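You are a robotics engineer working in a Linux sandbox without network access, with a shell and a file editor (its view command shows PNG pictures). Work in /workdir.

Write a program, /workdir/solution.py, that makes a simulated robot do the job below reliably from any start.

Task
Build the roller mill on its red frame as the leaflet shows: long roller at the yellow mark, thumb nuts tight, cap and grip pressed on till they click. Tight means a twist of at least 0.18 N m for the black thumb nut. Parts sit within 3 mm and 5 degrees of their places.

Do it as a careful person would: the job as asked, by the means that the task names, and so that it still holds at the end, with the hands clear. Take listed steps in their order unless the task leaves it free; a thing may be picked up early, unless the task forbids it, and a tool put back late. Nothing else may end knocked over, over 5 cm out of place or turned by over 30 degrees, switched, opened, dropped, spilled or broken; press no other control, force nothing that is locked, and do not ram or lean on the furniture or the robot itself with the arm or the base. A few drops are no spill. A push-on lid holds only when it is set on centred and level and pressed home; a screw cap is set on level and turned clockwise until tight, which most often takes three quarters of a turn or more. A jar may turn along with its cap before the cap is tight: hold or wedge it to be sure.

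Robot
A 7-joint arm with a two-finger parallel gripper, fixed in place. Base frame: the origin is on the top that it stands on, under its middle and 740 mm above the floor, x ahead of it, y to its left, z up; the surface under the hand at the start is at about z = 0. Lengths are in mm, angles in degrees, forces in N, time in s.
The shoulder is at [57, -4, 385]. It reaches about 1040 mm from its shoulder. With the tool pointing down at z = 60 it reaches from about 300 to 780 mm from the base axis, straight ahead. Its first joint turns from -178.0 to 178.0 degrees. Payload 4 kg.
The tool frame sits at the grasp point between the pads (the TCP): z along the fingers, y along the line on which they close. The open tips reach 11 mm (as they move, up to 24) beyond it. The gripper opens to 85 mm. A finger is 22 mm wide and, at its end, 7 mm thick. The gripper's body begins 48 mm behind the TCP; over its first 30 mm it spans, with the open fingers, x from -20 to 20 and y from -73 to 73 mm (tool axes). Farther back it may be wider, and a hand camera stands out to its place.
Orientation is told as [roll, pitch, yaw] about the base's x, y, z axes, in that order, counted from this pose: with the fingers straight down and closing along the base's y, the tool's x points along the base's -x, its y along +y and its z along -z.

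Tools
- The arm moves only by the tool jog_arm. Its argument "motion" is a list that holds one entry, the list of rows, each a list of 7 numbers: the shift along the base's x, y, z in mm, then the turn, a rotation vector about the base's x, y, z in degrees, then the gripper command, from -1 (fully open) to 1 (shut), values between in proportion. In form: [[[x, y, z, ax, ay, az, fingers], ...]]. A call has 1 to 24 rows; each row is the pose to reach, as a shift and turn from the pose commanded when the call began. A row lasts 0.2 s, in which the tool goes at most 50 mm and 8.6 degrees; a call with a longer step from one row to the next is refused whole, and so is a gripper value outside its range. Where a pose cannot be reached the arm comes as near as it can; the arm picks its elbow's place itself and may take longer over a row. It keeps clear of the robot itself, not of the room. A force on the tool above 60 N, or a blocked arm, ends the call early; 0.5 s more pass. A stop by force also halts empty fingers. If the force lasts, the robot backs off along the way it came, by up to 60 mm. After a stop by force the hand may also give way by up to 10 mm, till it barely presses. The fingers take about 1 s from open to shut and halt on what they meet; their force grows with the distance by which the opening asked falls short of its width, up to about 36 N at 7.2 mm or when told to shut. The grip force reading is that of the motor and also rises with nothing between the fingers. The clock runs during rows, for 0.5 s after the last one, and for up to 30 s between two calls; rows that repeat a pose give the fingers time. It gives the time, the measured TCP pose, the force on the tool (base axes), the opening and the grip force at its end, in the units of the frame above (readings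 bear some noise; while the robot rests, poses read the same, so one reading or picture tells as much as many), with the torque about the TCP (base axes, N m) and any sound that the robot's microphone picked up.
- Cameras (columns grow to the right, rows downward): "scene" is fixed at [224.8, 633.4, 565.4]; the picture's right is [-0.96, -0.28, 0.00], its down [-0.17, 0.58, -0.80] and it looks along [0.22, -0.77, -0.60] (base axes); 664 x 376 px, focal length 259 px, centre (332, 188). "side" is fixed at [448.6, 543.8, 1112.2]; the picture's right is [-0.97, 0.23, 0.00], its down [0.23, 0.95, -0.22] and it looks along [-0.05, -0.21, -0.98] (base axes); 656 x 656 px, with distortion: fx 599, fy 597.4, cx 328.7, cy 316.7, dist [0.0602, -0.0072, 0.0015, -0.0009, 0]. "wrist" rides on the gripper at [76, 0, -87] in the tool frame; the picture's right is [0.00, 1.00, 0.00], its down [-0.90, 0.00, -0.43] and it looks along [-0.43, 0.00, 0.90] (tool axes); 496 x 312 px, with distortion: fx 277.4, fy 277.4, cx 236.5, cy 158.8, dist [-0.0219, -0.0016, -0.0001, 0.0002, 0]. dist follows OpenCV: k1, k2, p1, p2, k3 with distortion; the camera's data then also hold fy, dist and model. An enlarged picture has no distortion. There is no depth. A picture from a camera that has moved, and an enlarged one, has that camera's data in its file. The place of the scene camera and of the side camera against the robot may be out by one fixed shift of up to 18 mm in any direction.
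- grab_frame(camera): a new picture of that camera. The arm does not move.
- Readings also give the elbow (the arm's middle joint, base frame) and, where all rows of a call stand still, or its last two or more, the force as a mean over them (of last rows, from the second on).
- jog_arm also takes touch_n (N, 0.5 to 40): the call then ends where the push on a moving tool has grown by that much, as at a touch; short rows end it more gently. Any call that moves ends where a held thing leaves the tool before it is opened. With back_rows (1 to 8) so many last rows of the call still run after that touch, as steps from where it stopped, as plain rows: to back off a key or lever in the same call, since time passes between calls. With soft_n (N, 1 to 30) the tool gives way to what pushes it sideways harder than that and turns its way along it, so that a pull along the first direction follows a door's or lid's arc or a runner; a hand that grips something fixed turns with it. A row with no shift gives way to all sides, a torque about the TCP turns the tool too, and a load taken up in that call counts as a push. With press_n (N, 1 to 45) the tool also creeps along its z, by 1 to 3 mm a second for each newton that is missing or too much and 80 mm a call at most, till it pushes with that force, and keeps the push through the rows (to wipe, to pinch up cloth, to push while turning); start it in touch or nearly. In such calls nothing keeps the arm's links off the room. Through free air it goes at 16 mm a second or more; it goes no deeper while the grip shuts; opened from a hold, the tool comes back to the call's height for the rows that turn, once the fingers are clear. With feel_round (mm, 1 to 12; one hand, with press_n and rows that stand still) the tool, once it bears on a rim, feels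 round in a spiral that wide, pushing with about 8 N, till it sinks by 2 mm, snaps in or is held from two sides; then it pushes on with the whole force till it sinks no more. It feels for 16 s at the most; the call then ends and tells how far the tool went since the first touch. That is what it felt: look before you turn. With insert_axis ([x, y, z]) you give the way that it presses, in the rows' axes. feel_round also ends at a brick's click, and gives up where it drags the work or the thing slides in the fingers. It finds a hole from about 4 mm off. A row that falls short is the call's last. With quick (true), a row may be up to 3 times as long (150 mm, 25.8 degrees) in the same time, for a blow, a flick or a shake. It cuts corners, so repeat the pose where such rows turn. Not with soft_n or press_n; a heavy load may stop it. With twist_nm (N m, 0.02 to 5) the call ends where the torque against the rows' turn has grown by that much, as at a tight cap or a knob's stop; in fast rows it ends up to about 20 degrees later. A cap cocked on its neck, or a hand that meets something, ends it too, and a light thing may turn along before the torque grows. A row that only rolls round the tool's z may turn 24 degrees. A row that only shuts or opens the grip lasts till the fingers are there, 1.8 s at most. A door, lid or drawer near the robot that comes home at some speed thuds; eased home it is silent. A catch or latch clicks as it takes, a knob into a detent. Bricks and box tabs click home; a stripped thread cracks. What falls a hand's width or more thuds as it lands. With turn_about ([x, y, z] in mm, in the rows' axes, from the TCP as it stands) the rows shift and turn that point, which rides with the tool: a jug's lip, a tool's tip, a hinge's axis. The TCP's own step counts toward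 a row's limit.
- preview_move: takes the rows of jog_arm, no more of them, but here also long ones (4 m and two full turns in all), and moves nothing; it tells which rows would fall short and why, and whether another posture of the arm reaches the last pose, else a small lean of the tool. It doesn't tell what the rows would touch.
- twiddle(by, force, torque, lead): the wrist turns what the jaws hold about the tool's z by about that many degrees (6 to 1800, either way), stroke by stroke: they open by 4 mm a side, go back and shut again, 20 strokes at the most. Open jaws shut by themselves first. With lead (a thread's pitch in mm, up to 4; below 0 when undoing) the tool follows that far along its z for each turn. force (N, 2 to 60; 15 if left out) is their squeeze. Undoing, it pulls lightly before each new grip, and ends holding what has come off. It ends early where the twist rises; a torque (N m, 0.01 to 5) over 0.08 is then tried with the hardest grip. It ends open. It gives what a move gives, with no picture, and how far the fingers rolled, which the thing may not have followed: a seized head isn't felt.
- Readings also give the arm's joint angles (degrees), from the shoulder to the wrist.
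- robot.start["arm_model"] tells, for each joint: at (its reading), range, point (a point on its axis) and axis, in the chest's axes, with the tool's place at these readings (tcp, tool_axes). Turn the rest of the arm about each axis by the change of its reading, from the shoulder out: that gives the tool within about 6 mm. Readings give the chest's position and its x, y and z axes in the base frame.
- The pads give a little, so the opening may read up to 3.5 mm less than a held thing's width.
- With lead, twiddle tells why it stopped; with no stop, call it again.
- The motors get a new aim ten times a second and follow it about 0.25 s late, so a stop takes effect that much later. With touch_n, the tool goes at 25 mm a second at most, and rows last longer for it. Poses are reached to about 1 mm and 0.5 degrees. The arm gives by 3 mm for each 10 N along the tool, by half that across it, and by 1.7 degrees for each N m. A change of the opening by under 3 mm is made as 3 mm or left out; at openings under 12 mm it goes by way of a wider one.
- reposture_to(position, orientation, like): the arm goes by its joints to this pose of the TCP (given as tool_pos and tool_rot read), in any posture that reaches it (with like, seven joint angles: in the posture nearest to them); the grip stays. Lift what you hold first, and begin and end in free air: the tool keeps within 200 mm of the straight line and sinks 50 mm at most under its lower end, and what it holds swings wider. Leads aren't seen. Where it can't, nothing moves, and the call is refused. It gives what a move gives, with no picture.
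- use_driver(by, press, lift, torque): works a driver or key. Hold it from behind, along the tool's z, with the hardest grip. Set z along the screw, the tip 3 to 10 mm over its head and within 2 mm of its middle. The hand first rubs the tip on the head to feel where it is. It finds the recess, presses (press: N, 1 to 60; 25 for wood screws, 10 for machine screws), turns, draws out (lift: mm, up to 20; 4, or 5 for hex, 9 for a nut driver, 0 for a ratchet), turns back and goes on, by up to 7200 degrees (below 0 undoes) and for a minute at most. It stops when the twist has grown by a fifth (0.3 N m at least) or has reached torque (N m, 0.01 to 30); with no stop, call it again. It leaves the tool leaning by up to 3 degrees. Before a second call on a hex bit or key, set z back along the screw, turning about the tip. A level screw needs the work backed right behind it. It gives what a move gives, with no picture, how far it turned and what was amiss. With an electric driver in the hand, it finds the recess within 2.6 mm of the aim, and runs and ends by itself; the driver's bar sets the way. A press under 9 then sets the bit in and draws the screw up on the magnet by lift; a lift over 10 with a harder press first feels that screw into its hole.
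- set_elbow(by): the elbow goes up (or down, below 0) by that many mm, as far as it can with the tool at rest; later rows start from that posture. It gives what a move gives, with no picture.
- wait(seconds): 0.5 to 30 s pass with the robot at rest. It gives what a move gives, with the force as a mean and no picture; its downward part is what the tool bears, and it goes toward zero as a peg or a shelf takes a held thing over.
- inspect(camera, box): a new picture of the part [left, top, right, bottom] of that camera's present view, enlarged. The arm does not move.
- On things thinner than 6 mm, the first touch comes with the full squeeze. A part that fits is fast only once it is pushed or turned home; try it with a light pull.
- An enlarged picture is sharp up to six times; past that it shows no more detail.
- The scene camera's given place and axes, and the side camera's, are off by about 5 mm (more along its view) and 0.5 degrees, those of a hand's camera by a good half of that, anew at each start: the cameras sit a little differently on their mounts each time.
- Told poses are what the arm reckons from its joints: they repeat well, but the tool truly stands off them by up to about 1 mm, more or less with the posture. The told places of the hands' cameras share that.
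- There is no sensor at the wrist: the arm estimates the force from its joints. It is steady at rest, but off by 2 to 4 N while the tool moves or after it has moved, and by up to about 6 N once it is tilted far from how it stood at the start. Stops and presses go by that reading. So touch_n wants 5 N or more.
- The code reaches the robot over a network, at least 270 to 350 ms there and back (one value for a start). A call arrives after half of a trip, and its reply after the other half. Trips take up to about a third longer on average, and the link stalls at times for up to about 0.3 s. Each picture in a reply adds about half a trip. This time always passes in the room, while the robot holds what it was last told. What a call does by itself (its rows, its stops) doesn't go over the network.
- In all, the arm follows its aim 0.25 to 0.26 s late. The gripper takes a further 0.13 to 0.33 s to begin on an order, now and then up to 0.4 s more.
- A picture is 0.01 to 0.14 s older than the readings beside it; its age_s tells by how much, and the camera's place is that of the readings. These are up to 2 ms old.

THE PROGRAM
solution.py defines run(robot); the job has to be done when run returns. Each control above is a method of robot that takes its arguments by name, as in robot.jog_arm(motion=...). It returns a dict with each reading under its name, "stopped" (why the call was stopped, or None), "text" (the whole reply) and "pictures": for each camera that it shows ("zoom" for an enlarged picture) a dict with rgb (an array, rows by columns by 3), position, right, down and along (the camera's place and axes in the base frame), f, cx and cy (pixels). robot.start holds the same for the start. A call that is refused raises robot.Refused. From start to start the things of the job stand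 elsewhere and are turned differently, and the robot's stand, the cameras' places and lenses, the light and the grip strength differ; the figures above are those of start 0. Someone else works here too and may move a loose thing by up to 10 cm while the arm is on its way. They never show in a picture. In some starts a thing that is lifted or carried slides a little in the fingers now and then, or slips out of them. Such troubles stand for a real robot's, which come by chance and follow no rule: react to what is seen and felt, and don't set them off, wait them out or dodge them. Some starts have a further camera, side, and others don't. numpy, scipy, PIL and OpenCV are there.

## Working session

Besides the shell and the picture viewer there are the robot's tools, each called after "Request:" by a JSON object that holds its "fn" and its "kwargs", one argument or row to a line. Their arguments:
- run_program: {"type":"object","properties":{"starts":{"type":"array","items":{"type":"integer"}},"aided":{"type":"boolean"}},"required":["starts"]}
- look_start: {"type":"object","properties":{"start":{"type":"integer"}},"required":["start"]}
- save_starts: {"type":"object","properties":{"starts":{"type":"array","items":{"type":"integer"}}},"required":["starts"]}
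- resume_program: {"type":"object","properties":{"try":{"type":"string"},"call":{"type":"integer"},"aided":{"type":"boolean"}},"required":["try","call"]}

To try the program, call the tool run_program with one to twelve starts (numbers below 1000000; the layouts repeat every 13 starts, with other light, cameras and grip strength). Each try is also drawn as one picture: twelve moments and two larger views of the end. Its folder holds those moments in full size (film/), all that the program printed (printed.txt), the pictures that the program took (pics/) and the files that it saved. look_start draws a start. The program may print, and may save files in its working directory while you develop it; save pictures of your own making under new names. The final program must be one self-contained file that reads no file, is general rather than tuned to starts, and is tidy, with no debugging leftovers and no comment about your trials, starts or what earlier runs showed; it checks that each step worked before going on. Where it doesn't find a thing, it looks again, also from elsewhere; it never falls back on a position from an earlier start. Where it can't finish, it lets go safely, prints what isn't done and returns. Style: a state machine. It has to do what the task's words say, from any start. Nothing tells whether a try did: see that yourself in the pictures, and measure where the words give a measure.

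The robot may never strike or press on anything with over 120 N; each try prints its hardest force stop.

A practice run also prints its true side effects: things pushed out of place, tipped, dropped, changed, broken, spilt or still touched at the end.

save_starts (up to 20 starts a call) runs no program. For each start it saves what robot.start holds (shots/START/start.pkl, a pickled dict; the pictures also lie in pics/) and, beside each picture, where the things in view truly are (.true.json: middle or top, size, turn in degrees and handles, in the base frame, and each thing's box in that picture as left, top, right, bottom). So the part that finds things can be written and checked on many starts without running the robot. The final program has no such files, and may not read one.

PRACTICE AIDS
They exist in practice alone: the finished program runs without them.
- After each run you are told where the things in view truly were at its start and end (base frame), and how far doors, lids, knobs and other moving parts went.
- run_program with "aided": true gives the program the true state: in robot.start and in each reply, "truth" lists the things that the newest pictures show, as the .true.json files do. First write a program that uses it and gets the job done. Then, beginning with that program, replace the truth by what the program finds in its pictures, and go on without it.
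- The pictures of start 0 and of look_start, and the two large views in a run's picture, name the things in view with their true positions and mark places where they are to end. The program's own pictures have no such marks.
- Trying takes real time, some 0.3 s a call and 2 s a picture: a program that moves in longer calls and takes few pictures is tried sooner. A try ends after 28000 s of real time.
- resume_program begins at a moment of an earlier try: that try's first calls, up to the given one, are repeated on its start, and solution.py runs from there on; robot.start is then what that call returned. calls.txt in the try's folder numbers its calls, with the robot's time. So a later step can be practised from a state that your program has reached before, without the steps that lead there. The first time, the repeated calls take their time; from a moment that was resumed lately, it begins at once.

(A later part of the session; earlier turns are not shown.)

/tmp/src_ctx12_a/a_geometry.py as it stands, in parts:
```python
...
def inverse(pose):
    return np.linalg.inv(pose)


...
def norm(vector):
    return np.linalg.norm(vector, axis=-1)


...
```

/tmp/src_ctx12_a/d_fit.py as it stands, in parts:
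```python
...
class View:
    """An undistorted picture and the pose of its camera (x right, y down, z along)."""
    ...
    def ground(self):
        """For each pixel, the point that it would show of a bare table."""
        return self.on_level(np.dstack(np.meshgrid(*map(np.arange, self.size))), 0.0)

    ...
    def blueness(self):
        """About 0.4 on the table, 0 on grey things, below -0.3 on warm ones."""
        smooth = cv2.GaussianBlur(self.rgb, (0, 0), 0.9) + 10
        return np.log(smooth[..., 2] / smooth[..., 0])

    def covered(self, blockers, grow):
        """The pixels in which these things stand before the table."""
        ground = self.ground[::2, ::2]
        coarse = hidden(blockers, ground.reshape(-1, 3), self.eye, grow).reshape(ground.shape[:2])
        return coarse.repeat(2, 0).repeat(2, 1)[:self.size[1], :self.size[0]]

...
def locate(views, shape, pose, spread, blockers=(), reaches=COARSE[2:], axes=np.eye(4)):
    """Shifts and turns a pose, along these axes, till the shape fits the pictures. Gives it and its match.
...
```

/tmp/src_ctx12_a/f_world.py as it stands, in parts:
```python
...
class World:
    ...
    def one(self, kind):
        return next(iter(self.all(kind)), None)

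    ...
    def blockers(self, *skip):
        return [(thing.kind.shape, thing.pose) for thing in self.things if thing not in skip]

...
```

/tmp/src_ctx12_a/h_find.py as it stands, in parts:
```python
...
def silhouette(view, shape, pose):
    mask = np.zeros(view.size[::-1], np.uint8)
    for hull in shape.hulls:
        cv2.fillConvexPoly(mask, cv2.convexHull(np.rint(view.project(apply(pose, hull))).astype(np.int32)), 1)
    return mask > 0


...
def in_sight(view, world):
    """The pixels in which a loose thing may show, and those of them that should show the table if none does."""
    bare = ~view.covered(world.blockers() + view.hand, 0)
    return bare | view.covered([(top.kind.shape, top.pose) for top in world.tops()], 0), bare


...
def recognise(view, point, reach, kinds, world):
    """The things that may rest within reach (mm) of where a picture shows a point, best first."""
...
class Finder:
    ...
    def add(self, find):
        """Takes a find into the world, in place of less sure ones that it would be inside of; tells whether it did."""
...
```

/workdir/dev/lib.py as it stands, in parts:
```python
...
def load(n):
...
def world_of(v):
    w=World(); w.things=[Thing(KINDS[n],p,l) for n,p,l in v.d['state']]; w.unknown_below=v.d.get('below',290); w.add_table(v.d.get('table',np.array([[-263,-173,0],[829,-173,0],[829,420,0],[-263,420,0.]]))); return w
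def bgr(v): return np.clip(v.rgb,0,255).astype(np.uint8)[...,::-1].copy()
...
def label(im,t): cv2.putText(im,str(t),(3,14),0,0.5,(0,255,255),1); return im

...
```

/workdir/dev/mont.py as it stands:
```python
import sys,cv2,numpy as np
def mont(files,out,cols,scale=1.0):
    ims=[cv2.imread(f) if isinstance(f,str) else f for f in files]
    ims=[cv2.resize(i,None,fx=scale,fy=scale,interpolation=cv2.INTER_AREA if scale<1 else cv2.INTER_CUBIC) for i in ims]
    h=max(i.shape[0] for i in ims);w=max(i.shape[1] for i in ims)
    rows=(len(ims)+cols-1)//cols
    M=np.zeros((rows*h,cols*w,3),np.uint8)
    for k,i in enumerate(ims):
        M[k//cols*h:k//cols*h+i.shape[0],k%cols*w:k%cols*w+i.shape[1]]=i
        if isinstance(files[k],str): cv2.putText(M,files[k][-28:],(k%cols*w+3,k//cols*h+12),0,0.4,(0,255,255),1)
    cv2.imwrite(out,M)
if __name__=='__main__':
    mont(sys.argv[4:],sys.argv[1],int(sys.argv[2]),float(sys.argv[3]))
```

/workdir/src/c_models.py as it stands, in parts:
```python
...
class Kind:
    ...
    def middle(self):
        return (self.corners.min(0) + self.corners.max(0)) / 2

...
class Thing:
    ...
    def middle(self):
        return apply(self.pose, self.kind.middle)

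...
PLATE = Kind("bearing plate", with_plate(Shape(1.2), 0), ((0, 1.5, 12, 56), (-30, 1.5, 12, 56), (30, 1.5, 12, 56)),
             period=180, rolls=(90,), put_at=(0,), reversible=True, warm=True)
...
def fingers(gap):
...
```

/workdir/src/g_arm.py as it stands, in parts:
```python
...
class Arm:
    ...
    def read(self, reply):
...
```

View /workdir/view/a.png

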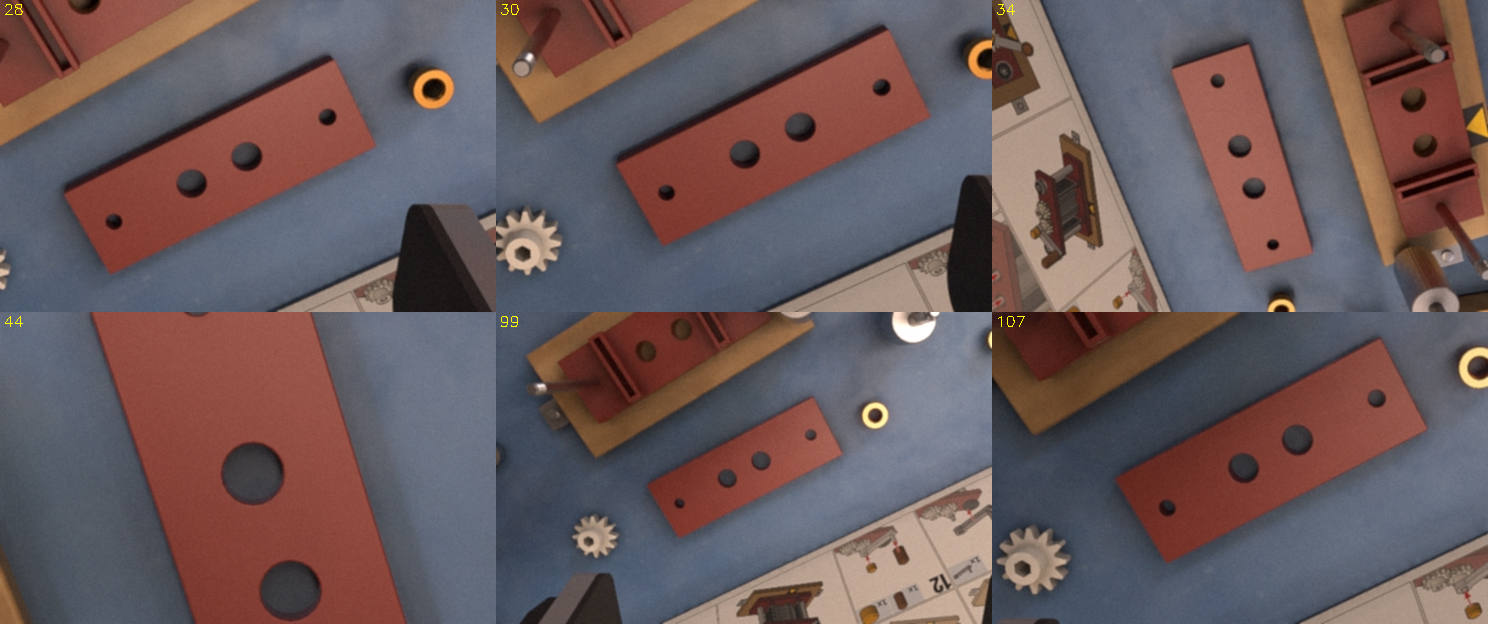

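```bash
cd /workdir && export OMP_NUM_THREADS=1 && cat dev/lib.py | head -70; grep -n "blueness" -B1 -A6 src/d_fit.py | head -50; cat > /tmp/a1.py <<'EOF'
exec(open('dev/lib.py').read())
V=load('38_75')
w2=world_of(V[260]); pl=w2.one(PLATE); print(pl.middle, pl.tilt)
for i in (28,30,34,35,99,107,136):
    v=V[i]; w=world_of(v); 
    w.things=[t for t in w.things if t.kind is not PLATE]
    fs=recognise(v, np.array([386,97,10.]), 20, [PLATE], w)
    t=fs[0].thing
    p,m=locate([v],PLATE.shape,t.pose,(2,2,.5,0,0,6),w.blockers())
    free,bare=in_sight(v,w); mask=silhouette(v,PLATE.shape,t.pose)
    outside = cv2.distanceTransform(np.uint8(~mask), cv2.DIST_L2, 3) * norm(t.middle - v.eye) / v.focal
    ring=(outside>2)&(outside<5)
    print(i,t.middle.round(),round(t.tilt),'score',round(fs[0].score,2),'match',round(m,2),'blue',v.d['blue'],'ring blueness pct',np.percentile(v.blueness[ring],(10,50,90)).round(2),'inner',np.median(v.blueness[mask]).round(2), 'table', np.percentile(v.blueness[v.blueness>0],(50,90)).round(2))
EOF
python /tmp/a1.py
```

```text
import os,sys,glob,pickle
os.environ.setdefault('OMP_NUM_THREADS','1')
sys.path.insert(0,'/workdir/dev')
from mont import mont
_fs=sorted(glob.glob('/workdir/src/[a-z]_*.py'))
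import dataclasses
for _f in _fs[:1]+['/workdir/dev/debug.py']+_fs[1:]: exec(compile(open(_f).read(),_f,'exec'))
def note(*a):
    if os.environ.get('V'): print(*[round(float(x),2) if isinstance(x,(float,np.floating)) else x for x in a])
def keep(*a): pass
KINDS={k.name:k for k in list(globals().values()) if isinstance(k,Kind)}
def rundir(n): return sorted(glob.glob(f"/workdir/runs/{int(str(n).split(chr(95))[0]):03d}_start{str(n).split(chr(95))[1] if chr(95) in str(n) else chr(42)}"))[0]
def load(n):
    out=[]
    with open(rundir(n)+'/views.pkl','rb') as f:
        while True:
            try: d=pickle.load(f)
            except EOFError: break
            t=d['told']
            v=View(dict(rgb=cv2.imdecode(d['png'],1),right=t[:3,0],down=t[:3,1],along=t[:3,2],position=t[:3,3],f=d['f'],cx=d['c'][0]+.5,cy=d['c'][1]+.5),None,inverse(t)@d['pose'])
            v.hand=[(fingers(round(d['gap'],1)),d['hand'])]; v.d=d; v.number=len(out); out.append(v)
    return out
def world_of(v):
    w=World(); w.things=[Thing(KINDS[n],p,l) for n,p,l in v.d['state']]; w.unknown_below=v.d.get('below',290); w.add_table(v.d.get('table',np.array([[-263,-173,0],[829,-173,0],[829,420,0],[-263,420,0.]]))); return w
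def bgr(v): return np.clip(v.rgb,0,255).astype(np.uint8)[...,::-1].copy()
def draw(view,shape,T,sc=1,im=None,col=(0,255,0),blockers=()):
    if im is None: im=cv2.resize(bgr(view),None,fx=sc,fy=sc,interpolation=cv2.INTER_CUBIC)
    _,px,_=seen_edges(view,shape,inverse(view.pose)@T,blockers)
    for u,v in px: cv2.circle(im,(int(((u+.5)*sc-.5)*16),int(((v+.5)*sc-.5)*16)),6,col,-1,cv2.LINE_AA,4)
    return im
def label(im,t): cv2.putText(im,str(t),(3,14),0,0.5,(0,255,255),1); return im

class FakeRobot:
    class Refused(Exception): pass
    def __init__(s,start): s.start=start
def fake(v,start=0):
    rb=FakeRobot(pickle.load(open(f'/workdir/shots/{start}/start.pkl','rb'))); w=world_of(v); arm=Arm(rb,w); cam=Camera(rb,arm)
    arm.pose=arm.aim=v.d['hand']; arm.gap=v.d['gap']; arm.joints=v.d.get('joints',postures(arm.pose[None],0)[0][0]); cam.correction=inverse(v.told)@v.pose
    return rb,w,arm,cam
50-    @cached_property
51:    def blueness(self):
52-        """About 0.4 on the table, 0 on grey things, below -0.3 on warm ones."""
53-        smooth = cv2.GaussianBlur(self.rgb, (0, 0), 0.9) + 10
54-        return np.log(smooth[..., 2] / smooth[..., 0])
55-
56-    def covered(self, blockers, grow):
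57-        """The pixels in which these things stand before the table."""Traceback (most recent call last):
  File "/tmp/a1.py", line 3, in <module>
    w2=world_of(V[260]); pl=w2.one(PLATE); print(pl.middle, pl.tilt)
                                                 ^^^^^^^^^
AttributeError: 'NoneType' object has no attribute 'middle'
```

```bash
cd /workdir && export OMP_NUM_THREADS=1 && sed -i 's/^w2=.*$//' /tmp/a1.py && python /tmp/a1.py; sed -n 1,75p src/d_fit.py
```

```text
# ---------------------------------------------------------------- pictures and edge fitting

COARSE = (8, 6, 4, 3, 2, 1.5, 1.2, 1, 1)  # how far from a model's edges, in pixels, those of a picture are sought in turn
WEAK_MATCH, GOOD_MATCH, CLEAR_MATCH = 0.28, 0.4, 0.5  # shares of a model's edges that the pictures show


class View:
    """An undistorted picture and the pose of its camera (x right, y down, z along)."""

    def __init__(self, picture, told=None, correction=np.eye(4)):
        axes = np.array([picture["right"], picture["down"], picture["along"]]).T
        self.told = rigid(Rotation.from_matrix(axes).as_matrix(), picture["position"]) if told is None else told
        self.correct(correction)
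        self.rgb = np.asarray(picture["rgb"], np.float32)
        self.focal, self.centre = picture["f"], np.array([picture["cx"], picture["cy"]]) - 0.5
        self.size = np.array(self.rgb.shape[1::-1])
        self.hand = []  # the fingers, where they are in the picture
        self.fields = {}

    def correct(self, correction):
        self.pose = self.told @ correction
        self.eye = self.pose[:3, 3]
        vars(self).pop("ground", None)

    def two_tone(self, mask):
        """The same view with a mask in place of its picture."""
        view = copy(self)
        view.rgb, view.fields = np.dstack([mask * np.float32(100) + 50] * 3), {}
        return view

    def pixels(self, in_camera):
        return in_camera[:, :2] / np.maximum(in_camera[:, 2:], 1.0) * self.focal + self.centre

    def project(self, points):
        return self.pixels(apply(inverse(self.pose), np.atleast_2d(points)))

    def covers(self, pixels, border=3):
        return np.all((pixels > border) & (pixels < self.size - 1 - border), axis=-1)

    def on_level(self, pixels, z):
        """The points at this height that pixels show."""
        rays = (np.asarray(pixels) - self.centre) / self.focal @ self.pose[:3, :2].T + self.pose[:3, 2]
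        return self.eye + rays * (z - self.eye[2]) / np.minimum(rays[..., 2:], -0.02)

    @cached_property
    def ground(self):
        """For each pixel, the point that it would show of a bare table."""
        return self.on_level(np.dstack(np.meshgrid(*map(np.arange, self.size))), 0.0)

    @cached_property
    def blueness(self):
        """About 0.4 on the table, 0 on grey things, below -0.3 on warm ones."""
        smooth = cv2.GaussianBlur(self.rgb, (0, 0), 0.9) + 10
        return np.log(smooth[..., 2] / smooth[..., 0])

    def covered(self, blockers, grow):
        """The pixels in which these things stand before the table."""
        ground = self.ground[::2, ::2]
        coarse = hidden(blockers, ground.reshape(-1, 3), self.eye, grow).reshape(ground.shape[:2])
        return coarse.repeat(2, 0).repeat(2, 1)[:self.size[1], :self.size[0]]

    def field(self, blur):
        """The colour structure tensor (xx, yy, xy), in units of the picture's grain."""
        if blur not in self.fields:
            smooth = cv2.GaussianBlur(np.sqrt(self.rgb + 6), (0, 0), blur)
            gx, gy = cv2.Scharr(smooth, -1, 1, 0) / 32, cv2.Scharr(smooth, -1, 0, 1) / 32
            tensor = np.dstack([(gx * gx).sum(2), (gy * gy).sum(2), (gx * gy).sum(2)])
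            grain = 6 * np.median(tensor[..., 0] + tensor[..., 1]) + (0.08 / blur) ** 2
            self.fields[blur] = (tensor / grain).astype(np.float32)
        return self.fields[blur]


def sample(image, pixels):
    pixels = np.atleast_3d(pixels.astype(np.float32)) if pixels.ndim == 3 else pixels.astype(np.float32)[:, None]
    return cv2.remap(image, pixels, None, cv2.INTER_LINEAR, borderMode=cv2.BORDER_CONSTANT)Traceback (most recent call last):
  File "/tmp/a1.py", line 13, in <module>
    print(i,t.middle.round(),round(t.tilt),'score',round(fs[0].score,2),'match',round(m,2),'blue',v.d['blue'],'ring blueness pct',np.percentile(v.blueness[ring],(10,50,90)).round(2),'inner',np.median(v.blueness[mask]).round(2), 'table', np.percentile(v.blueness[v.blueness>0],(50,90)).round(2))
                                                                                                  ~~~^^^^^^^^
KeyError: 'blue'
```

```bash
cd /workdir && export OMP_NUM_THREADS=1 && sed -i "s/'blue',v.d\['blue'\],//" /tmp/a1.py && python /tmp/a1.py; sed -n 75,202p src/d_fit.py; sed -n 45,100p runs/038_start75/log.txt | grep -v " read " | cut -c1-200
```

```text
28 [386.  97.   6.] 0 score 0.43 match 0.8 ring blueness pct [0.09 0.15 0.21] inner -0.72 table [0.19 0.25]
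30 [386.  97.   6.] 0 score 0.43 match 0.8 ring blueness pct [0.09 0.16 0.21] inner -0.72 table [0.22 0.28]
34 [364. 123.  28.] 90 score 0.02 match 0.43 ring blueness pct [-0.6   0.08  0.16] inner -0.59 table [0.16 0.2 ]
35 [364. 123.  28.] 90 score 0.02 match 0.43 ring blueness pct [-0.6   0.08  0.16] inner -0.59 table [0.16 0.2 ]
99 [387.  96.   6.] 0 score 0.47 match 0.84 ring blueness pct [0.08 0.16 0.23] inner -0.76 table [0.21 0.31]
107 [387.  97.   6.] 0 score 0.52 match 0.81 ring blueness pct [0.1  0.16 0.24] inner -0.77 table [0.21 0.29]
136 [386.  97.   6.] 0 score 0.75 match 0.76 ring blueness pct [0.15 0.2  0.25] inner -0.89 table [0.23 0.28]
    return cv2.remap(image, pixels, None, cv2.INTER_LINEAR, borderMode=cv2.BORDER_CONSTANT)


def hidden(blockers, points, eye, grow=0.4):
    """Whether any of the (shape, pose) pairs lies between each point and the eye."""
    covered = np.zeros(len(points), bool)
    for shape, pose in blockers:
        local, own_eye = apply(inverse(pose), points), apply(inverse(pose), eye)
        middle, radius = shape.ball
        rays = unit(local - own_eye)
        near = ~covered & (norm(np.cross(rays, middle - own_eye)) < radius + grow)
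        if near.any():
            covered[near] = shape.hides(local[near], own_eye, grow)
    return covered


def seen_edges(view, shape, in_camera, blockers=()):
    """The shape's unhidden edge points, their pixels and their normals in the picture."""
    points, tangents = shape.edges(inverse(in_camera)[:3, 3])
    pixels = view.pixels(apply(in_camera, points))
    along = unit(view.pixels(apply(in_camera, points + 0.2 * tangents)) - pixels)
    free = view.covers(pixels)
    free[free] = ~hidden([*blockers, *view.hand], apply(view.pose @ in_camera, points[free]), view.eye)
    return points[free], pixels[free], along[free, ::-1] * (1, -1)


def edge_offsets(view, pixels, normals, reach):
    """How far along each normal the likeliest edge lies, and how clear it is (0 to 1)."""
    offsets = np.arange(-np.ceil(2 * reach) - 1, np.ceil(2 * reach) + 1.5, 1.0)
    tensor = sample(view.field(1.0), pixels[:, None] + offsets[:, None] * normals[:, None])
    nx, ny = normals[:, :1], normals[:, 1:]
    across = np.maximum(tensor[..., 0] * nx * nx + tensor[..., 1] * ny * ny + 2 * tensor[..., 2] * nx * ny, 0)
    total = tensor[..., 0] + tensor[..., 1]
    strength = np.sqrt(across)
    before, here, after = strength[:, :-2], strength[:, 1:-1], strength[:, 2:]
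    clear = (across / (total + 1) * (across / (total + 1e-6)) ** 3)[:, 1:-1] * ((here >= before) & (here > after))
    place = offsets[1:-1] + np.clip(0.5 * (before - after) / np.minimum(before - 2 * here + after, -1e-6), -0.5, 0.5)
    best = np.argmax(clear * (here + 1e-6) ** 0.25 * np.exp(-0.5 * (place / reach) ** 2), axis=1)
    rows = np.arange(len(pixels))
    return place[rows, best], clear[rows, best]


def adjust(terms, spread, reaches=COARSE[2:]):
    """Finds the parameters that lay models on their edges.

    A term is (view, shape, function from the parameters to the shape's pose in the camera, blockers);
    spread tells how far each parameter may lie from zero. Gives the parameters and each term's match.
    """
    spread = np.asarray(spread, float)
    values, matches = np.zeros(len(spread)), []
    for reach in reaches:
        normal, right, matches = np.diag(spread ** -2.0), -values * spread ** -2.0, []
        for view, shape, place, blockers in terms:
            points, pixels, normals = seen_edges(view, shape, place(values), blockers)
            if len(points) < 8:
                matches.append(0.0)
                continue
            offsets, clear = edge_offsets(view, pixels, normals, reach)
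            slopes = np.array([np.sum((view.pixels(apply(place(values + 0.01 * e), points)) - pixels) * normals, 1) / 0.01
                               for e in np.eye(len(spread))]).T
            weights = clear / (1 + (offsets / (0.7 * reach)) ** 2) ** 2 * min(1, 150 / len(points)) / reach ** 2
            normal += slopes.T @ (slopes * weights[:, None])
            right += slopes.T @ (offsets * weights)
            matches.append(float(np.mean(clear * np.exp(-0.5 * (offsets / 1.2) ** 2))))
        values = values + np.linalg.solve(normal, right)
    return values, matches


def locate(views, shape, pose, spread, blockers=(), reaches=COARSE[2:], axes=np.eye(4)):
    """Shifts and turns a pose, along these axes, till the shape fits the pictures. Gives it and its match.

    A spread of nine values also lets the later pictures be shifted against the first.
    """
    pivot = rigid(axes[:3, :3], apply(pose, shape.ball[0]))
    from_pivot = inverse(pivot) @ pose

    def placer(view):
        to_view, later = inverse(view.pose) @ pivot, view is not views[0]
        return lambda values: to_view @ shift(*values[6:] * later) @ nudge(values[:6]) @ from_pivot

    values, matches = adjust([(view, shape, placer(view), blockers) for view in views], np.maximum(spread, 1e-3), reaches)
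    return pivot @ nudge(values[:6]) @ from_pivot, float(np.mean(matches))


def best(fits):
    """Of pairs that end in a match, the one with the best."""
    return max(fits, key=lambda pair: pair[1], default=(None, 0.0))


def slide(view, shape, pose, reach, blockers=(), blur=1.6):
    """Slides the shape on its level by up to reach (mm) to where it fits best. Gives the score and the pose."""
    points, pixels, normals = seen_edges(view, shape, inverse(view.pose) @ pose, blockers)
    if len(pixels) < 12:
        return 0.0, pose
    every = max(1, len(pixels) // 160)
    pixels, normals = pixels[::every], normals[::every]
    stride = max(1, int(blur))
    span = int(min(reach * view.focal / norm(pose[:3, 3] - view.eye), 250) / stride) + 1
    tensor = view.field(blur)[::stride, ::stride]
    total = tensor[..., 0] + tensor[..., 1] + 2
    cosine, sine = (np.pad(part / total, span + 1) for part in (tensor[..., 0] - tensor[..., 1], 2 * tensor[..., 2]))
    score = np.zeros((2 * span + 1, 2 * span + 1), np.float32)
    for (u, v), (nx, ny) in zip(np.rint(pixels / stride).astype(int) + 1, normals.astype(np.float32)):
        window = np.s_[v:v + 2 * span + 1, u:u + 2 * span + 1]
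        score += (nx * nx - ny * ny) * cosine[window] + 2 * nx * ny * sine[window]
    v, u = np.unravel_index(np.argmax(score), score.shape)
    middle = apply(pose, points.mean(0))
    moved = view.on_level(view.project(middle)[0] + (np.array([u, v]) - span) * stride, middle[2])
    return float(score[v, u] / len(pixels)), shift(*(moved - middle)) @ pose


def locate_near(view, shape, pose, spread, blockers):
    """Locates a shape; where it does not fit well, also from where it slides to within a few millimetres."""
    fits = [locate([view], shape, pose, spread, blockers, COARSE[1:])]
    if fits[0][1] < CLEAR_MATCH:
        fits.append(locate([view], shape, slide(view, shape, pose, 4, blockers, 2.0)[1], spread, blockers, COARSE[1:]))
    return best(fits)


def triangulate(views, shape, pose, reaches, blockers):
    """Shifts a pose to where the rays meet on which two pictures show the shape. Gives the score and the pose."""
    slid = [slide(view, shape, pose, reach, blockers, 2.0) for view, reach in zip(views, reaches)]
    rays = [unit(apply(there, shape.ball[0]) - view.eye) for view, (_, there) in zip(views, slid)]
    across = [np.eye(3) - np.outer(ray, ray) for ray in rays]
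    middle = np.linalg.lstsq(sum(across), sum(each @ view.eye for each, view in zip(across, views)), rcond=None)[0]
    return sum(score for score, _ in slid), shift(*middle - apply(pose, shape.ball[0])) @ pose


[153]   identify 20 [304.73 341.73  10.  ] [('gear', 0, 0.71), ('gear', 0, 0.66), ('gear', 180, 0.44), ('gear', 130, 0.21), ('gear', 130, 0.18)]
[153] found gear [303.76 342.87  10.05] 0.0 0.71 
[171]   identify 21 [235.39 111.49  10.  ] [('gear', 0, 0.72), ('gear', 0, 0.67), ('gear', 180, 0.46), ('gear', 130, 0.24), ('gear', 130, 0.18)]
[171] found gear [234.44 111.15  10.09] 0.0 0.72 
[209]   identify 23 [521.92 277.13  10.  ] [('crank', 161, 0.29), ('crank', 161, 0.26), ('bush', 0, 0.18), ('thumb nut', 90, 0.16), ('short roller', 90, 0.15)]
[245]   identify 24 [508.78  79.91  10.  ] [('bush', 0, 0.43), ('bush', 73, 0.16), ('cap', 90, 0.14), ('bush', 73, 0.13), ('cap', 90, 0.13)]
[253]   identify 26 [192.15 346.69  10.  ] [('cap', 0, 0.75), ('cap', 90, 0.31), ('bush', 90, 0.25), ('bush', 90, 0.23), ('bush', 0, 0.18)]
[253] found cap [191.13 347.54   6.76] 0.0 0.75 
[265]   identify 28 [403.46  94.32  10.  ] [('bearing plate', 0, 0.43), ('bearing plate', 0, 0.2), ('bearing plate', 90, 0.04), ('bush', 90, 0.02), ('grip', 90, 0.0)]
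[278]   identify 30 [369.13  95.43  10.  ] [('bearing plate', 0, 0.43), ('bearing plate', 0, 0.15), ('bearing plate', 90, 0.11), ('bush', 90, 0.02), ('grip', 90, -0.01)]
[282]   identify 31 [151.51 395.11  10.  ] [('thumb nut', 0, 0.59), ('thumb nut', 90, 0.27), ('thumb nut', 90, 0.18)]
[285]   travel 1 legs to [168.23 471.54 355.8 ] [77.07 26.07  0.   82.03  0.   71.9   2.93] []
[301]   second look 31 32 thumb nut [154.97 393.21   8.12] tilt 0.0 score 0.59 from 0.59
[301] found thumb nut [154.97 393.21   8.12] 0.0 0.59 
[302]   travel 1 legs to [614.16   6.51 356.66] [   0.67   35.72    0.     65.37   -0.     78.91 -100.67] []
[312]   second look 17 33 bush [627.4   84.77   8.92] tilt 0.0 score 0.66 from 0.58
[312] found bush [627.4   84.77   8.92] 0.0 0.66 
[313]   travel 1 legs to [311.67 123.34 353.84] [ 26.11  -0.     0.   116.94  -0.    63.06 133.89] []
[334]   second look 30 34 bearing plate [374.82 120.28  28.01] tilt 90.0 score 0.0 from 0.43
[334]   travel 1 legs to [311.6  123.35 353.84] [ 26.12  -0.01   0.   116.95  -0.    63.06 133.88] []
[352]   second look 28 35 bearing plate [363.82 120.86  27.98] tilt 90.0 score 0.02 from 0.43
[353]   travel 1 legs to [380.93 -25.91 324.27] [ -16.6     2.01    0.    123.44  -17.06   47.45 -112.59] []
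[362]   second look 24 36 bush [508.28  81.67   8.98] tilt 0.0 score 0.69 from 0.43
[362] found bush [508.28  81.67   8.98] 0.0 0.69 
[363]   travel 1 legs to [524.88 208.35 376.76] [ 24.14  28.75   0.    73.68  -0.    77.57 -84.14] []
[391]   second look 23 37 crank [458.37 254.93  24.38] tilt 90.0 score 0.34 from 0.29
[392]   travel 1 legs to [394.56  97.27 356.6 ] [ 23.52   2.79   0.   114.88  10.19  54.01 -48.92] []
[414]   identify 39 [344.54 108.62  10.  ] [('bush', 73, 0.42), ('bearing plate', 0, 0.35), ('bush', 90, 0.19), ('bush', 90, 0.18), ('bush', 73, 0.06)]
[425]   identify 42 [583.12 147.76  10.  ] [('long roller', 0, 0.25), ('short roller', 90, 0.12), ('thumb nut', 90, 0.04), ('thumb nut', 0, 0.04), ('crank', 161, 0.03)]
[430]   identify 43 [520.71 280.14  10.  ] [('bush', 0, 0.64), ('bush', 73, 0.23), ('bush', 90, 0.19), ('grip', 0, 0.18), ('bush', 90, 0.16)]
[430] found bush [520.1  278.1    8.94] 0.0 0.64 
[434]   identify 44 [403.08  96.05  10.  ] [('bush', 73, 0.02), ('bearing plate', 0, 0.0), ('bearing plate', 90, 0.0), ('bearing plate', 90, 0.0), ('bush', 73, -0.01)]
[440]   identify 46 [368.28  97.57  10.  ] [('bush', 73, 0.03), ('bearing plate', 0, 0.0), ('bearing plate', 0, 0.0), ('bearing plate', 90, 0.0), ('bush', 90, -0.01)]
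[447]   identify 48 [452.3   94.03  10.  ] [('grip', 90, 0.08), ('bush', 73, 0.06), ('grip', 0, 0.01), ('bearing plate', 0, 0.0), ('bearing plate', 0, 0.0)]
[460]   identify 51 [197.88 220.23  10.  ] [('crank', 0, 0.54), ('crank', 161, 0.37), ('crank', 161, 0.24), ('crank', 90, 0.19), ('crank', 90, 0.18)]
[474]   identify 53 [510.88 197.89  10.  ] [('short roller', 0, 0.51), ('short roller', 0, 0.42), ('short roller', 90, 0.18), ('crank', 161, 0.14), ('crank', 90, 0.12)]
[475]   travel 1 legs to [181.94 284.58 365.65] [ 66.81   3.18   0.   111.24  -0.    65.58  13.19] []
[494]   second look 51 54 crank [168.76 206.29  17.97] tilt 0.0 score 0.45 from 0.54
[494]   travel 1 legs to [575.94 191.62 421.16] [ 20.38  34.11   0.    56.39   0.    89.5  -20.38] []
```

```bash
cd /workdir && export OMP_NUM_THREADS=1 && grep -n "blue" src/*.py | cut -c1-210; cat > /tmp/a2.py <<'EOF'
exec(open('dev/lib.py').read())
import itertools
def first(n,k):
    out=[]
    with open(n+'/views.pkl','rb') as f:
        for _ in range(k):
            try: d=pickle.load(f)
            except EOFError: break
            t=d['told']
            v=View(dict(rgb=cv2.imdecode(d['png'],1),right=t[:3,0],down=t[:3,1],along=t[:3,2],position=t[:3,3],f=d['f'],cx=d['c'][0]+.5,cy=d['c'][1]+.5),None,inverse(t)@d['pose'])
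            v.hand=[(fingers(round(d['gap'],1)),d['hand'])]; v.d=d; v.number=len(out); out.append(v)
    return out
seen=set()
for n in sorted(glob.glob('runs/0[23]*'))[::-1]:
    s=n.split('start')[1]
    if s in seen or not os.path.exists(n+'/views.pkl') or 'FIND_ROOM' not in open(n+'/log.txt').read(3000): continue
    seen.add(s)
    try: V=first(n,16)
    except Exception as e: continue
    wide=[v for v in V if v.focal<300]
    row=[]
    for v in wide[:8]:
        b=v.blueness[::2,::2]; m=(norm(v.ground[::2,::2]-v.eye)<800)&(b>0.05)
        h,e=np.histogram(b[m],np.arange(0,1,0.02)); h=np.convolve(h,[1,2,3,2,1],'same'); row.append(e[np.argmax(h)]+.01)
    v=wide[0]; 
    hm=v.covered(v.hand,-1.5)
    print(s,np.array(row).round(2),'hand',np.median(v.blueness[hm]).round(2) if hm.any() else None,'lum',np.median(v.rgb).round())
EOF
python /tmp/a2.py
```

```text
src/d_fit.py:51:    def blueness(self):
src/h_find.py:55:    inner = view.blueness[mask & free]
src/h_find.py:64:    fringe = np.mean((bare & (view.blueness < 0.15))[(outside > 2) & (outside < 5)])
src/h_find.py:109:        self.blue = 0.4  # the table's blueness
src/h_find.py:118:        points = view.ground[opened(view.blueness > 0.22, 5) & ~view.covered(self.world.blockers(), 25)]
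src/h_find.py:126:        blue = view.blueness[free & (view.blueness > 0.2)]
src/h_find.py:127:        if len(blue) > 10000:
src/h_find.py:128:            self.blue = float(np.median(blue))
src/h_find.py:129:        for patch in patches(opened(free & (view.blueness > 0.65 * self.blue), 5)):
src/h_find.py:168:        level = cv2.morphologyEx(cv2.GaussianBlur(view.blueness, (0, 0), 2), cv2.MORPH_CLOSE, np.ones((25, 25), np.uint8))
src/h_find.py:169:        odd = edgy & (view.blueness < np.maximum(0.25 * self.blue, np.minimum(level, self.blue) - 0.14))
src/h_find.py:179:            warm = np.mean(view.blueness[patch] < -0.25)
src/h_find.py:250:        """Looks for parts that rest on the mill or the tray, where no blue lies behind them."""
src/h_find.py:312:        for patch in patches(self.unexplained(view, view.blueness < -0.3))[:3]:
src/h_find.py:327:            pose, match = turns[int(np.argmax([green / blue for _, green, blue in colours]))]
src/h_find.py:373:        outlines = [view.two_tone(view.blueness > 0.45 * self.blue) for view in views]
75 [0.27 0.27 0.27 0.25 0.29 0.29 0.27 0.27] hand -0.2 lum 86.0
74 [0.41 0.41 0.41 0.37 0.37 0.39 0.39 0.41] hand -0.07 lum 80.0
73 [0.57 0.57 0.57 0.51 0.57 0.57 0.55 0.57] hand 0.11 lum 73.0
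72 [0.49 0.49 0.49 0.41 0.49 0.47 0.47 0.47] hand -0.0 lum 103.0
71 [0.39 0.39 0.39 0.35 0.39 0.39 0.37 0.39] hand -0.07 lum 97.0
70 [0.37 0.37 0.37 0.35 0.39 0.39 0.37 0.39] hand -0.04 lum 79.0
69 [0.39 0.39 0.39 0.37 0.41 0.41 0.39 0.41] hand -0.02 lum 91.0
68 [0.43 0.43 0.43 0.39 0.45 0.45 0.43 0.45] hand 0.02 lum 91.0
67 [0.35 0.35 0.35 0.33 0.37 0.35 0.37 0.37] hand -0.07 lum 94.0
66 [0.37 0.37 0.37 0.35 0.39 0.39 0.37 0.37] hand -0.03 lum 87.0
65 [0.41 0.41 0.41 0.37 0.43 0.43 0.41 0.39] hand 0.02 lum 93.0
64 [0.41 0.39 0.39 0.37 0.41 0.41 0.39 0.39] hand -0.06 lum 103.0
63 [0.53 0.53 0.55 0.51 0.55 0.55 0.53 0.55] hand 0.1 lum 78.0
62 [0.59 0.07 0.07 0.07 0.57 0.61 0.61 0.59] hand 0.16 lum 92.0
61 [0.51 0.51 0.51 0.47 0.47 0.51 0.51 0.51] hand 0.03 lum 79.0
60 [0.47 0.47 0.47 0.41 0.47 0.49 0.47 0.47] hand 0.04 lum 81.0
59 [0.53 0.53 0.53 0.49 0.53 0.53 0.53 0.55] hand 0.01 lum 82.0
58 [0.31 0.31 0.31 0.29 0.33 0.33 0.31 0.31] hand -0.09 lum 94.0
57 [0.43 0.43 0.43 0.39 0.45 0.43 0.41 0.43] hand 0.01 lum 77.0
56 [0.31 0.31 0.31 0.27 0.33 0.33 0.31 0.33] hand -0.11 lum 92.0
55 [0.41 0.41 0.41 0.37 0.43 0.43 0.39 0.39] hand 0.01 lum 113.0
54 [0.35 0.35 0.35 0.33 0.37 0.37 0.35 0.37] hand -0.06 lum 79.0
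53 [0.35 0.35 0.35 0.31 0.35 0.35 0.33 0.35] hand -0.09 lum 80.0
52 [0.41 0.41 0.41 0.39 0.39 0.41 0.41 0.43] hand -0.07 lum 100.0
51 [0.33 0.33 0.33 0.31 0.33 0.33 0.31 0.33] hand -0.13 lum 79.0
49 [0.37 0.37 0.37 0.35 0.39 0.37 0.37 0.37] hand -0.06 lum 94.0
48 [0.45 0.45 0.45 0.41 0.41 0.45 0.45 0.45] hand -0.0 lum 95.0
47 [0.41 0.41 0.39 0.35 0.41 0.41 0.39 0.41] hand -0.02 lum 89.0
46 [0.33 0.33 0.33 0.25 0.35 0.35 0.33 0.35] hand -0.11 lum 89.0
45 [0.37 0.37 0.37 0.35 0.37 0.37 0.37 0.39] hand -0.09 lum 76.0
44 [0.37 0.37 0.37 0.35 0.41 0.37 0.39 0.39] hand -0.05 lum 75.0
43 [0.41 0.41 0.41 0.39 0.41 0.41 0.41 0.43] hand 0.02 lum 101.0
42 [0.35 0.35 0.35 0.31 0.37 0.37 0.35 0.37] hand -0.12 lum 86.0
39 [0.51 0.51 0.51 0.47 0.51 0.53 0.49 0.51] hand 0.06 lum 87.0
38 [0.43 0.43 0.43 0.39 0.45 0.43 0.41 0.41] hand -0.0 lum 110.0
37 [0.51 0.51 0.51 0.47 0.47 0.49 0.51 0.51] hand 0.08 lum 85.0
36 [0.43 0.43 0.43 0.41 0.43 0.43 0.41 0.43] hand -0.04 lum 90.0
34 [0.35 0.37 0.37 0.33 0.37 0.37 0.37 0.37] hand -0.11 lum 98.0
30 [0.37 0.37 0.37 0.35 0.41 0.41 0.37 0.37] hand -0.03 lum 114.0
28 [0.55 0.55 0.55 0.55 0.53 0.55 0.55 0.55] hand 0.1 lum 95.0
27 [0.39 0.39 0.39 0.37 0.41 0.41 0.39 0.39] hand -0.03 lum 117.0
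26 [0.29 0.29 0.29 0.23 0.31 0.31 0.27 0.27] hand -0.14 lum 106.0
22 [0.39 0.39 0.39 0.37 0.35 0.39 0.39 0.41] hand -0.04 lum 86.0
20 [0.47 0.47 0.47 0.41 0.51 0.49 0.49 0.49] hand 0.03 lum 100.0
18 [0.43 0.43 0.43 0.39 0.45 0.45 0.43 0.45] hand -0.04 lum 80.0
16 [0.47 0.47 0.47 0.45 0.49 0.49 0.47 0.47] hand -0.02 lum 85.0
14 [0.37 0.37 0.37 0.33 0.33 0.37 0.39 0.37] hand -0.1 lum 81.0
19 [0.45 0.45 0.45 0.41 0.45 0.45 0.43 0.45] hand 0.03 lum 84.0
17 [0.49 0.49 0.51 0.47 0.49 0.51 0.51 0.53] hand 0.07 lum 82.0
15 [0.37 0.37 0.35 0.33 0.39 0.39 0.37 0.35] hand 0.02 lum 96.0
13 [0.35 0.35 0.35 0.33 0.37 0.37 0.35 0.35] hand -0.1 lum 101.0
7 [0.41 0.41 0.41 0.37 0.41 0.43 0.41 0.43] hand -0.09 lum 91.0
4 [0.39 0.39 0.39 0.37 0.41 0.41 0.41 0.43] hand -0.02 lum 100.0
2 [0.41 0.41 0.41 0.37 0.43 0.41 0.41 0.41] hand 0.03 lum 86.0
1 [0.39 0.39 0.39 0.37 0.41 0.41 0.39 0.41] hand -0.05 lum 94.0
```

```bash
cd /workdir && export OMP_NUM_THREADS=1 && ls shots | tr '\n' ' '; cat > /tmp/a3.py <<'EOF'
exec(open('dev/lib.py').read())
def est(v,p=92):
    near=v.blueness[norm(v.ground-v.eye)<900]
    return np.median(near[near>np.percentile(near,p)-0.15]), np.mean(near>np.percentile(near,p)-0.15)
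ims=[]
for s in sorted(map(int,os.listdir('shots'))):
    st=pickle.load(open(f'shots/{s}/start.pkl','rb'))
    a,b=View(st['pictures']['wrist']),View(st['pictures']['scene'])
    print(s,'wrist',np.round(est(a),2),'scene',np.round(est(b),2), np.round(st['tool_pos']))
    if s<13: ims.append(label(cv2.resize(bgr(a),None,fx=.6,fy=.6),s))
mont(ims,'view/a.png',5)
EOF
python /tmp/a3.py
```

```text
0 1 10 1000 1001 1002 1003 11 12 13 14 15 16 19 2 20 22 23 3 4 5 6 7 8 9 0 wrist [0.45 0.34] scene [0.52 0.47] [441.  92. 403.]
1 wrist [0.37 0.34] scene [0.4  0.36] [486. 154. 313.]
2 wrist [0.36 0.37] scene [0.37 0.46] [228. 394. 317.]
3 wrist [0.37 0.34] scene [0.44 0.41] [542. -43. 379.]
4 wrist [0.38 0.38] scene [0.44 0.54] [467. 279. 353.]
5 wrist [0.38 0.28] scene [0.4  0.34] [430. 162. 374.]
6 wrist [0.43 0.31] scene [0.43 0.47] [192. 418. 394.]
7 wrist [0.4  0.35] scene [0.34 0.33] [448. 103. 360.]
8 wrist [0.4  0.38] scene [0.35 0.49] [548. -27. 399.]
9 wrist [0.44 0.37] scene [0.4  0.34] [450.  95. 381.]
10 wrist [0.29 0.32] scene [0.32 0.33] [187. 420. 370.]
11 wrist [0.28 0.31] scene [0.36 0.26] [338. 311. 393.]
12 wrist [0.3  0.27] scene [0.38 0.49] [167. 428. 385.]
13 wrist [0.32 0.43] scene [0.41 0.43] [542. -30. 317.]
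14 wrist [0.31 0.36] scene [0.33 0.35] [483. 131. 335.]
15 wrist [0.34 0.32] scene [0.37 0.48] [450. -45. 358.]
16 wrist [0.42 0.33] scene [0.37 0.31] [168. 428. 395.]
19 wrist [0.42 0.31] scene [0.39 0.4 ] [500. -90. 377.]
20 wrist [0.45 0.34] scene [0.51 0.44] [447. 181. 340.]
22 wrist [0.37 0.36] scene [0.42 0.38] [ 477. -128.  342.]
23 wrist [0.32 0.35] scene [0.42 0.4 ] [544. 149. 386.]
1000 wrist [0.34 0.3 ] scene [0.34 0.38] [425. 181. 325.]
1001 wrist [0.45 0.4 ] scene [0.43 0.29] [483.  28. 331.]
1002 wrist [0.28 0.3 ] scene [0.38 0.47] [ 518. -166.  299.]
1003 wrist [0.5  0.37] scene [0.5  0.42] [360. 339. 333.]
```

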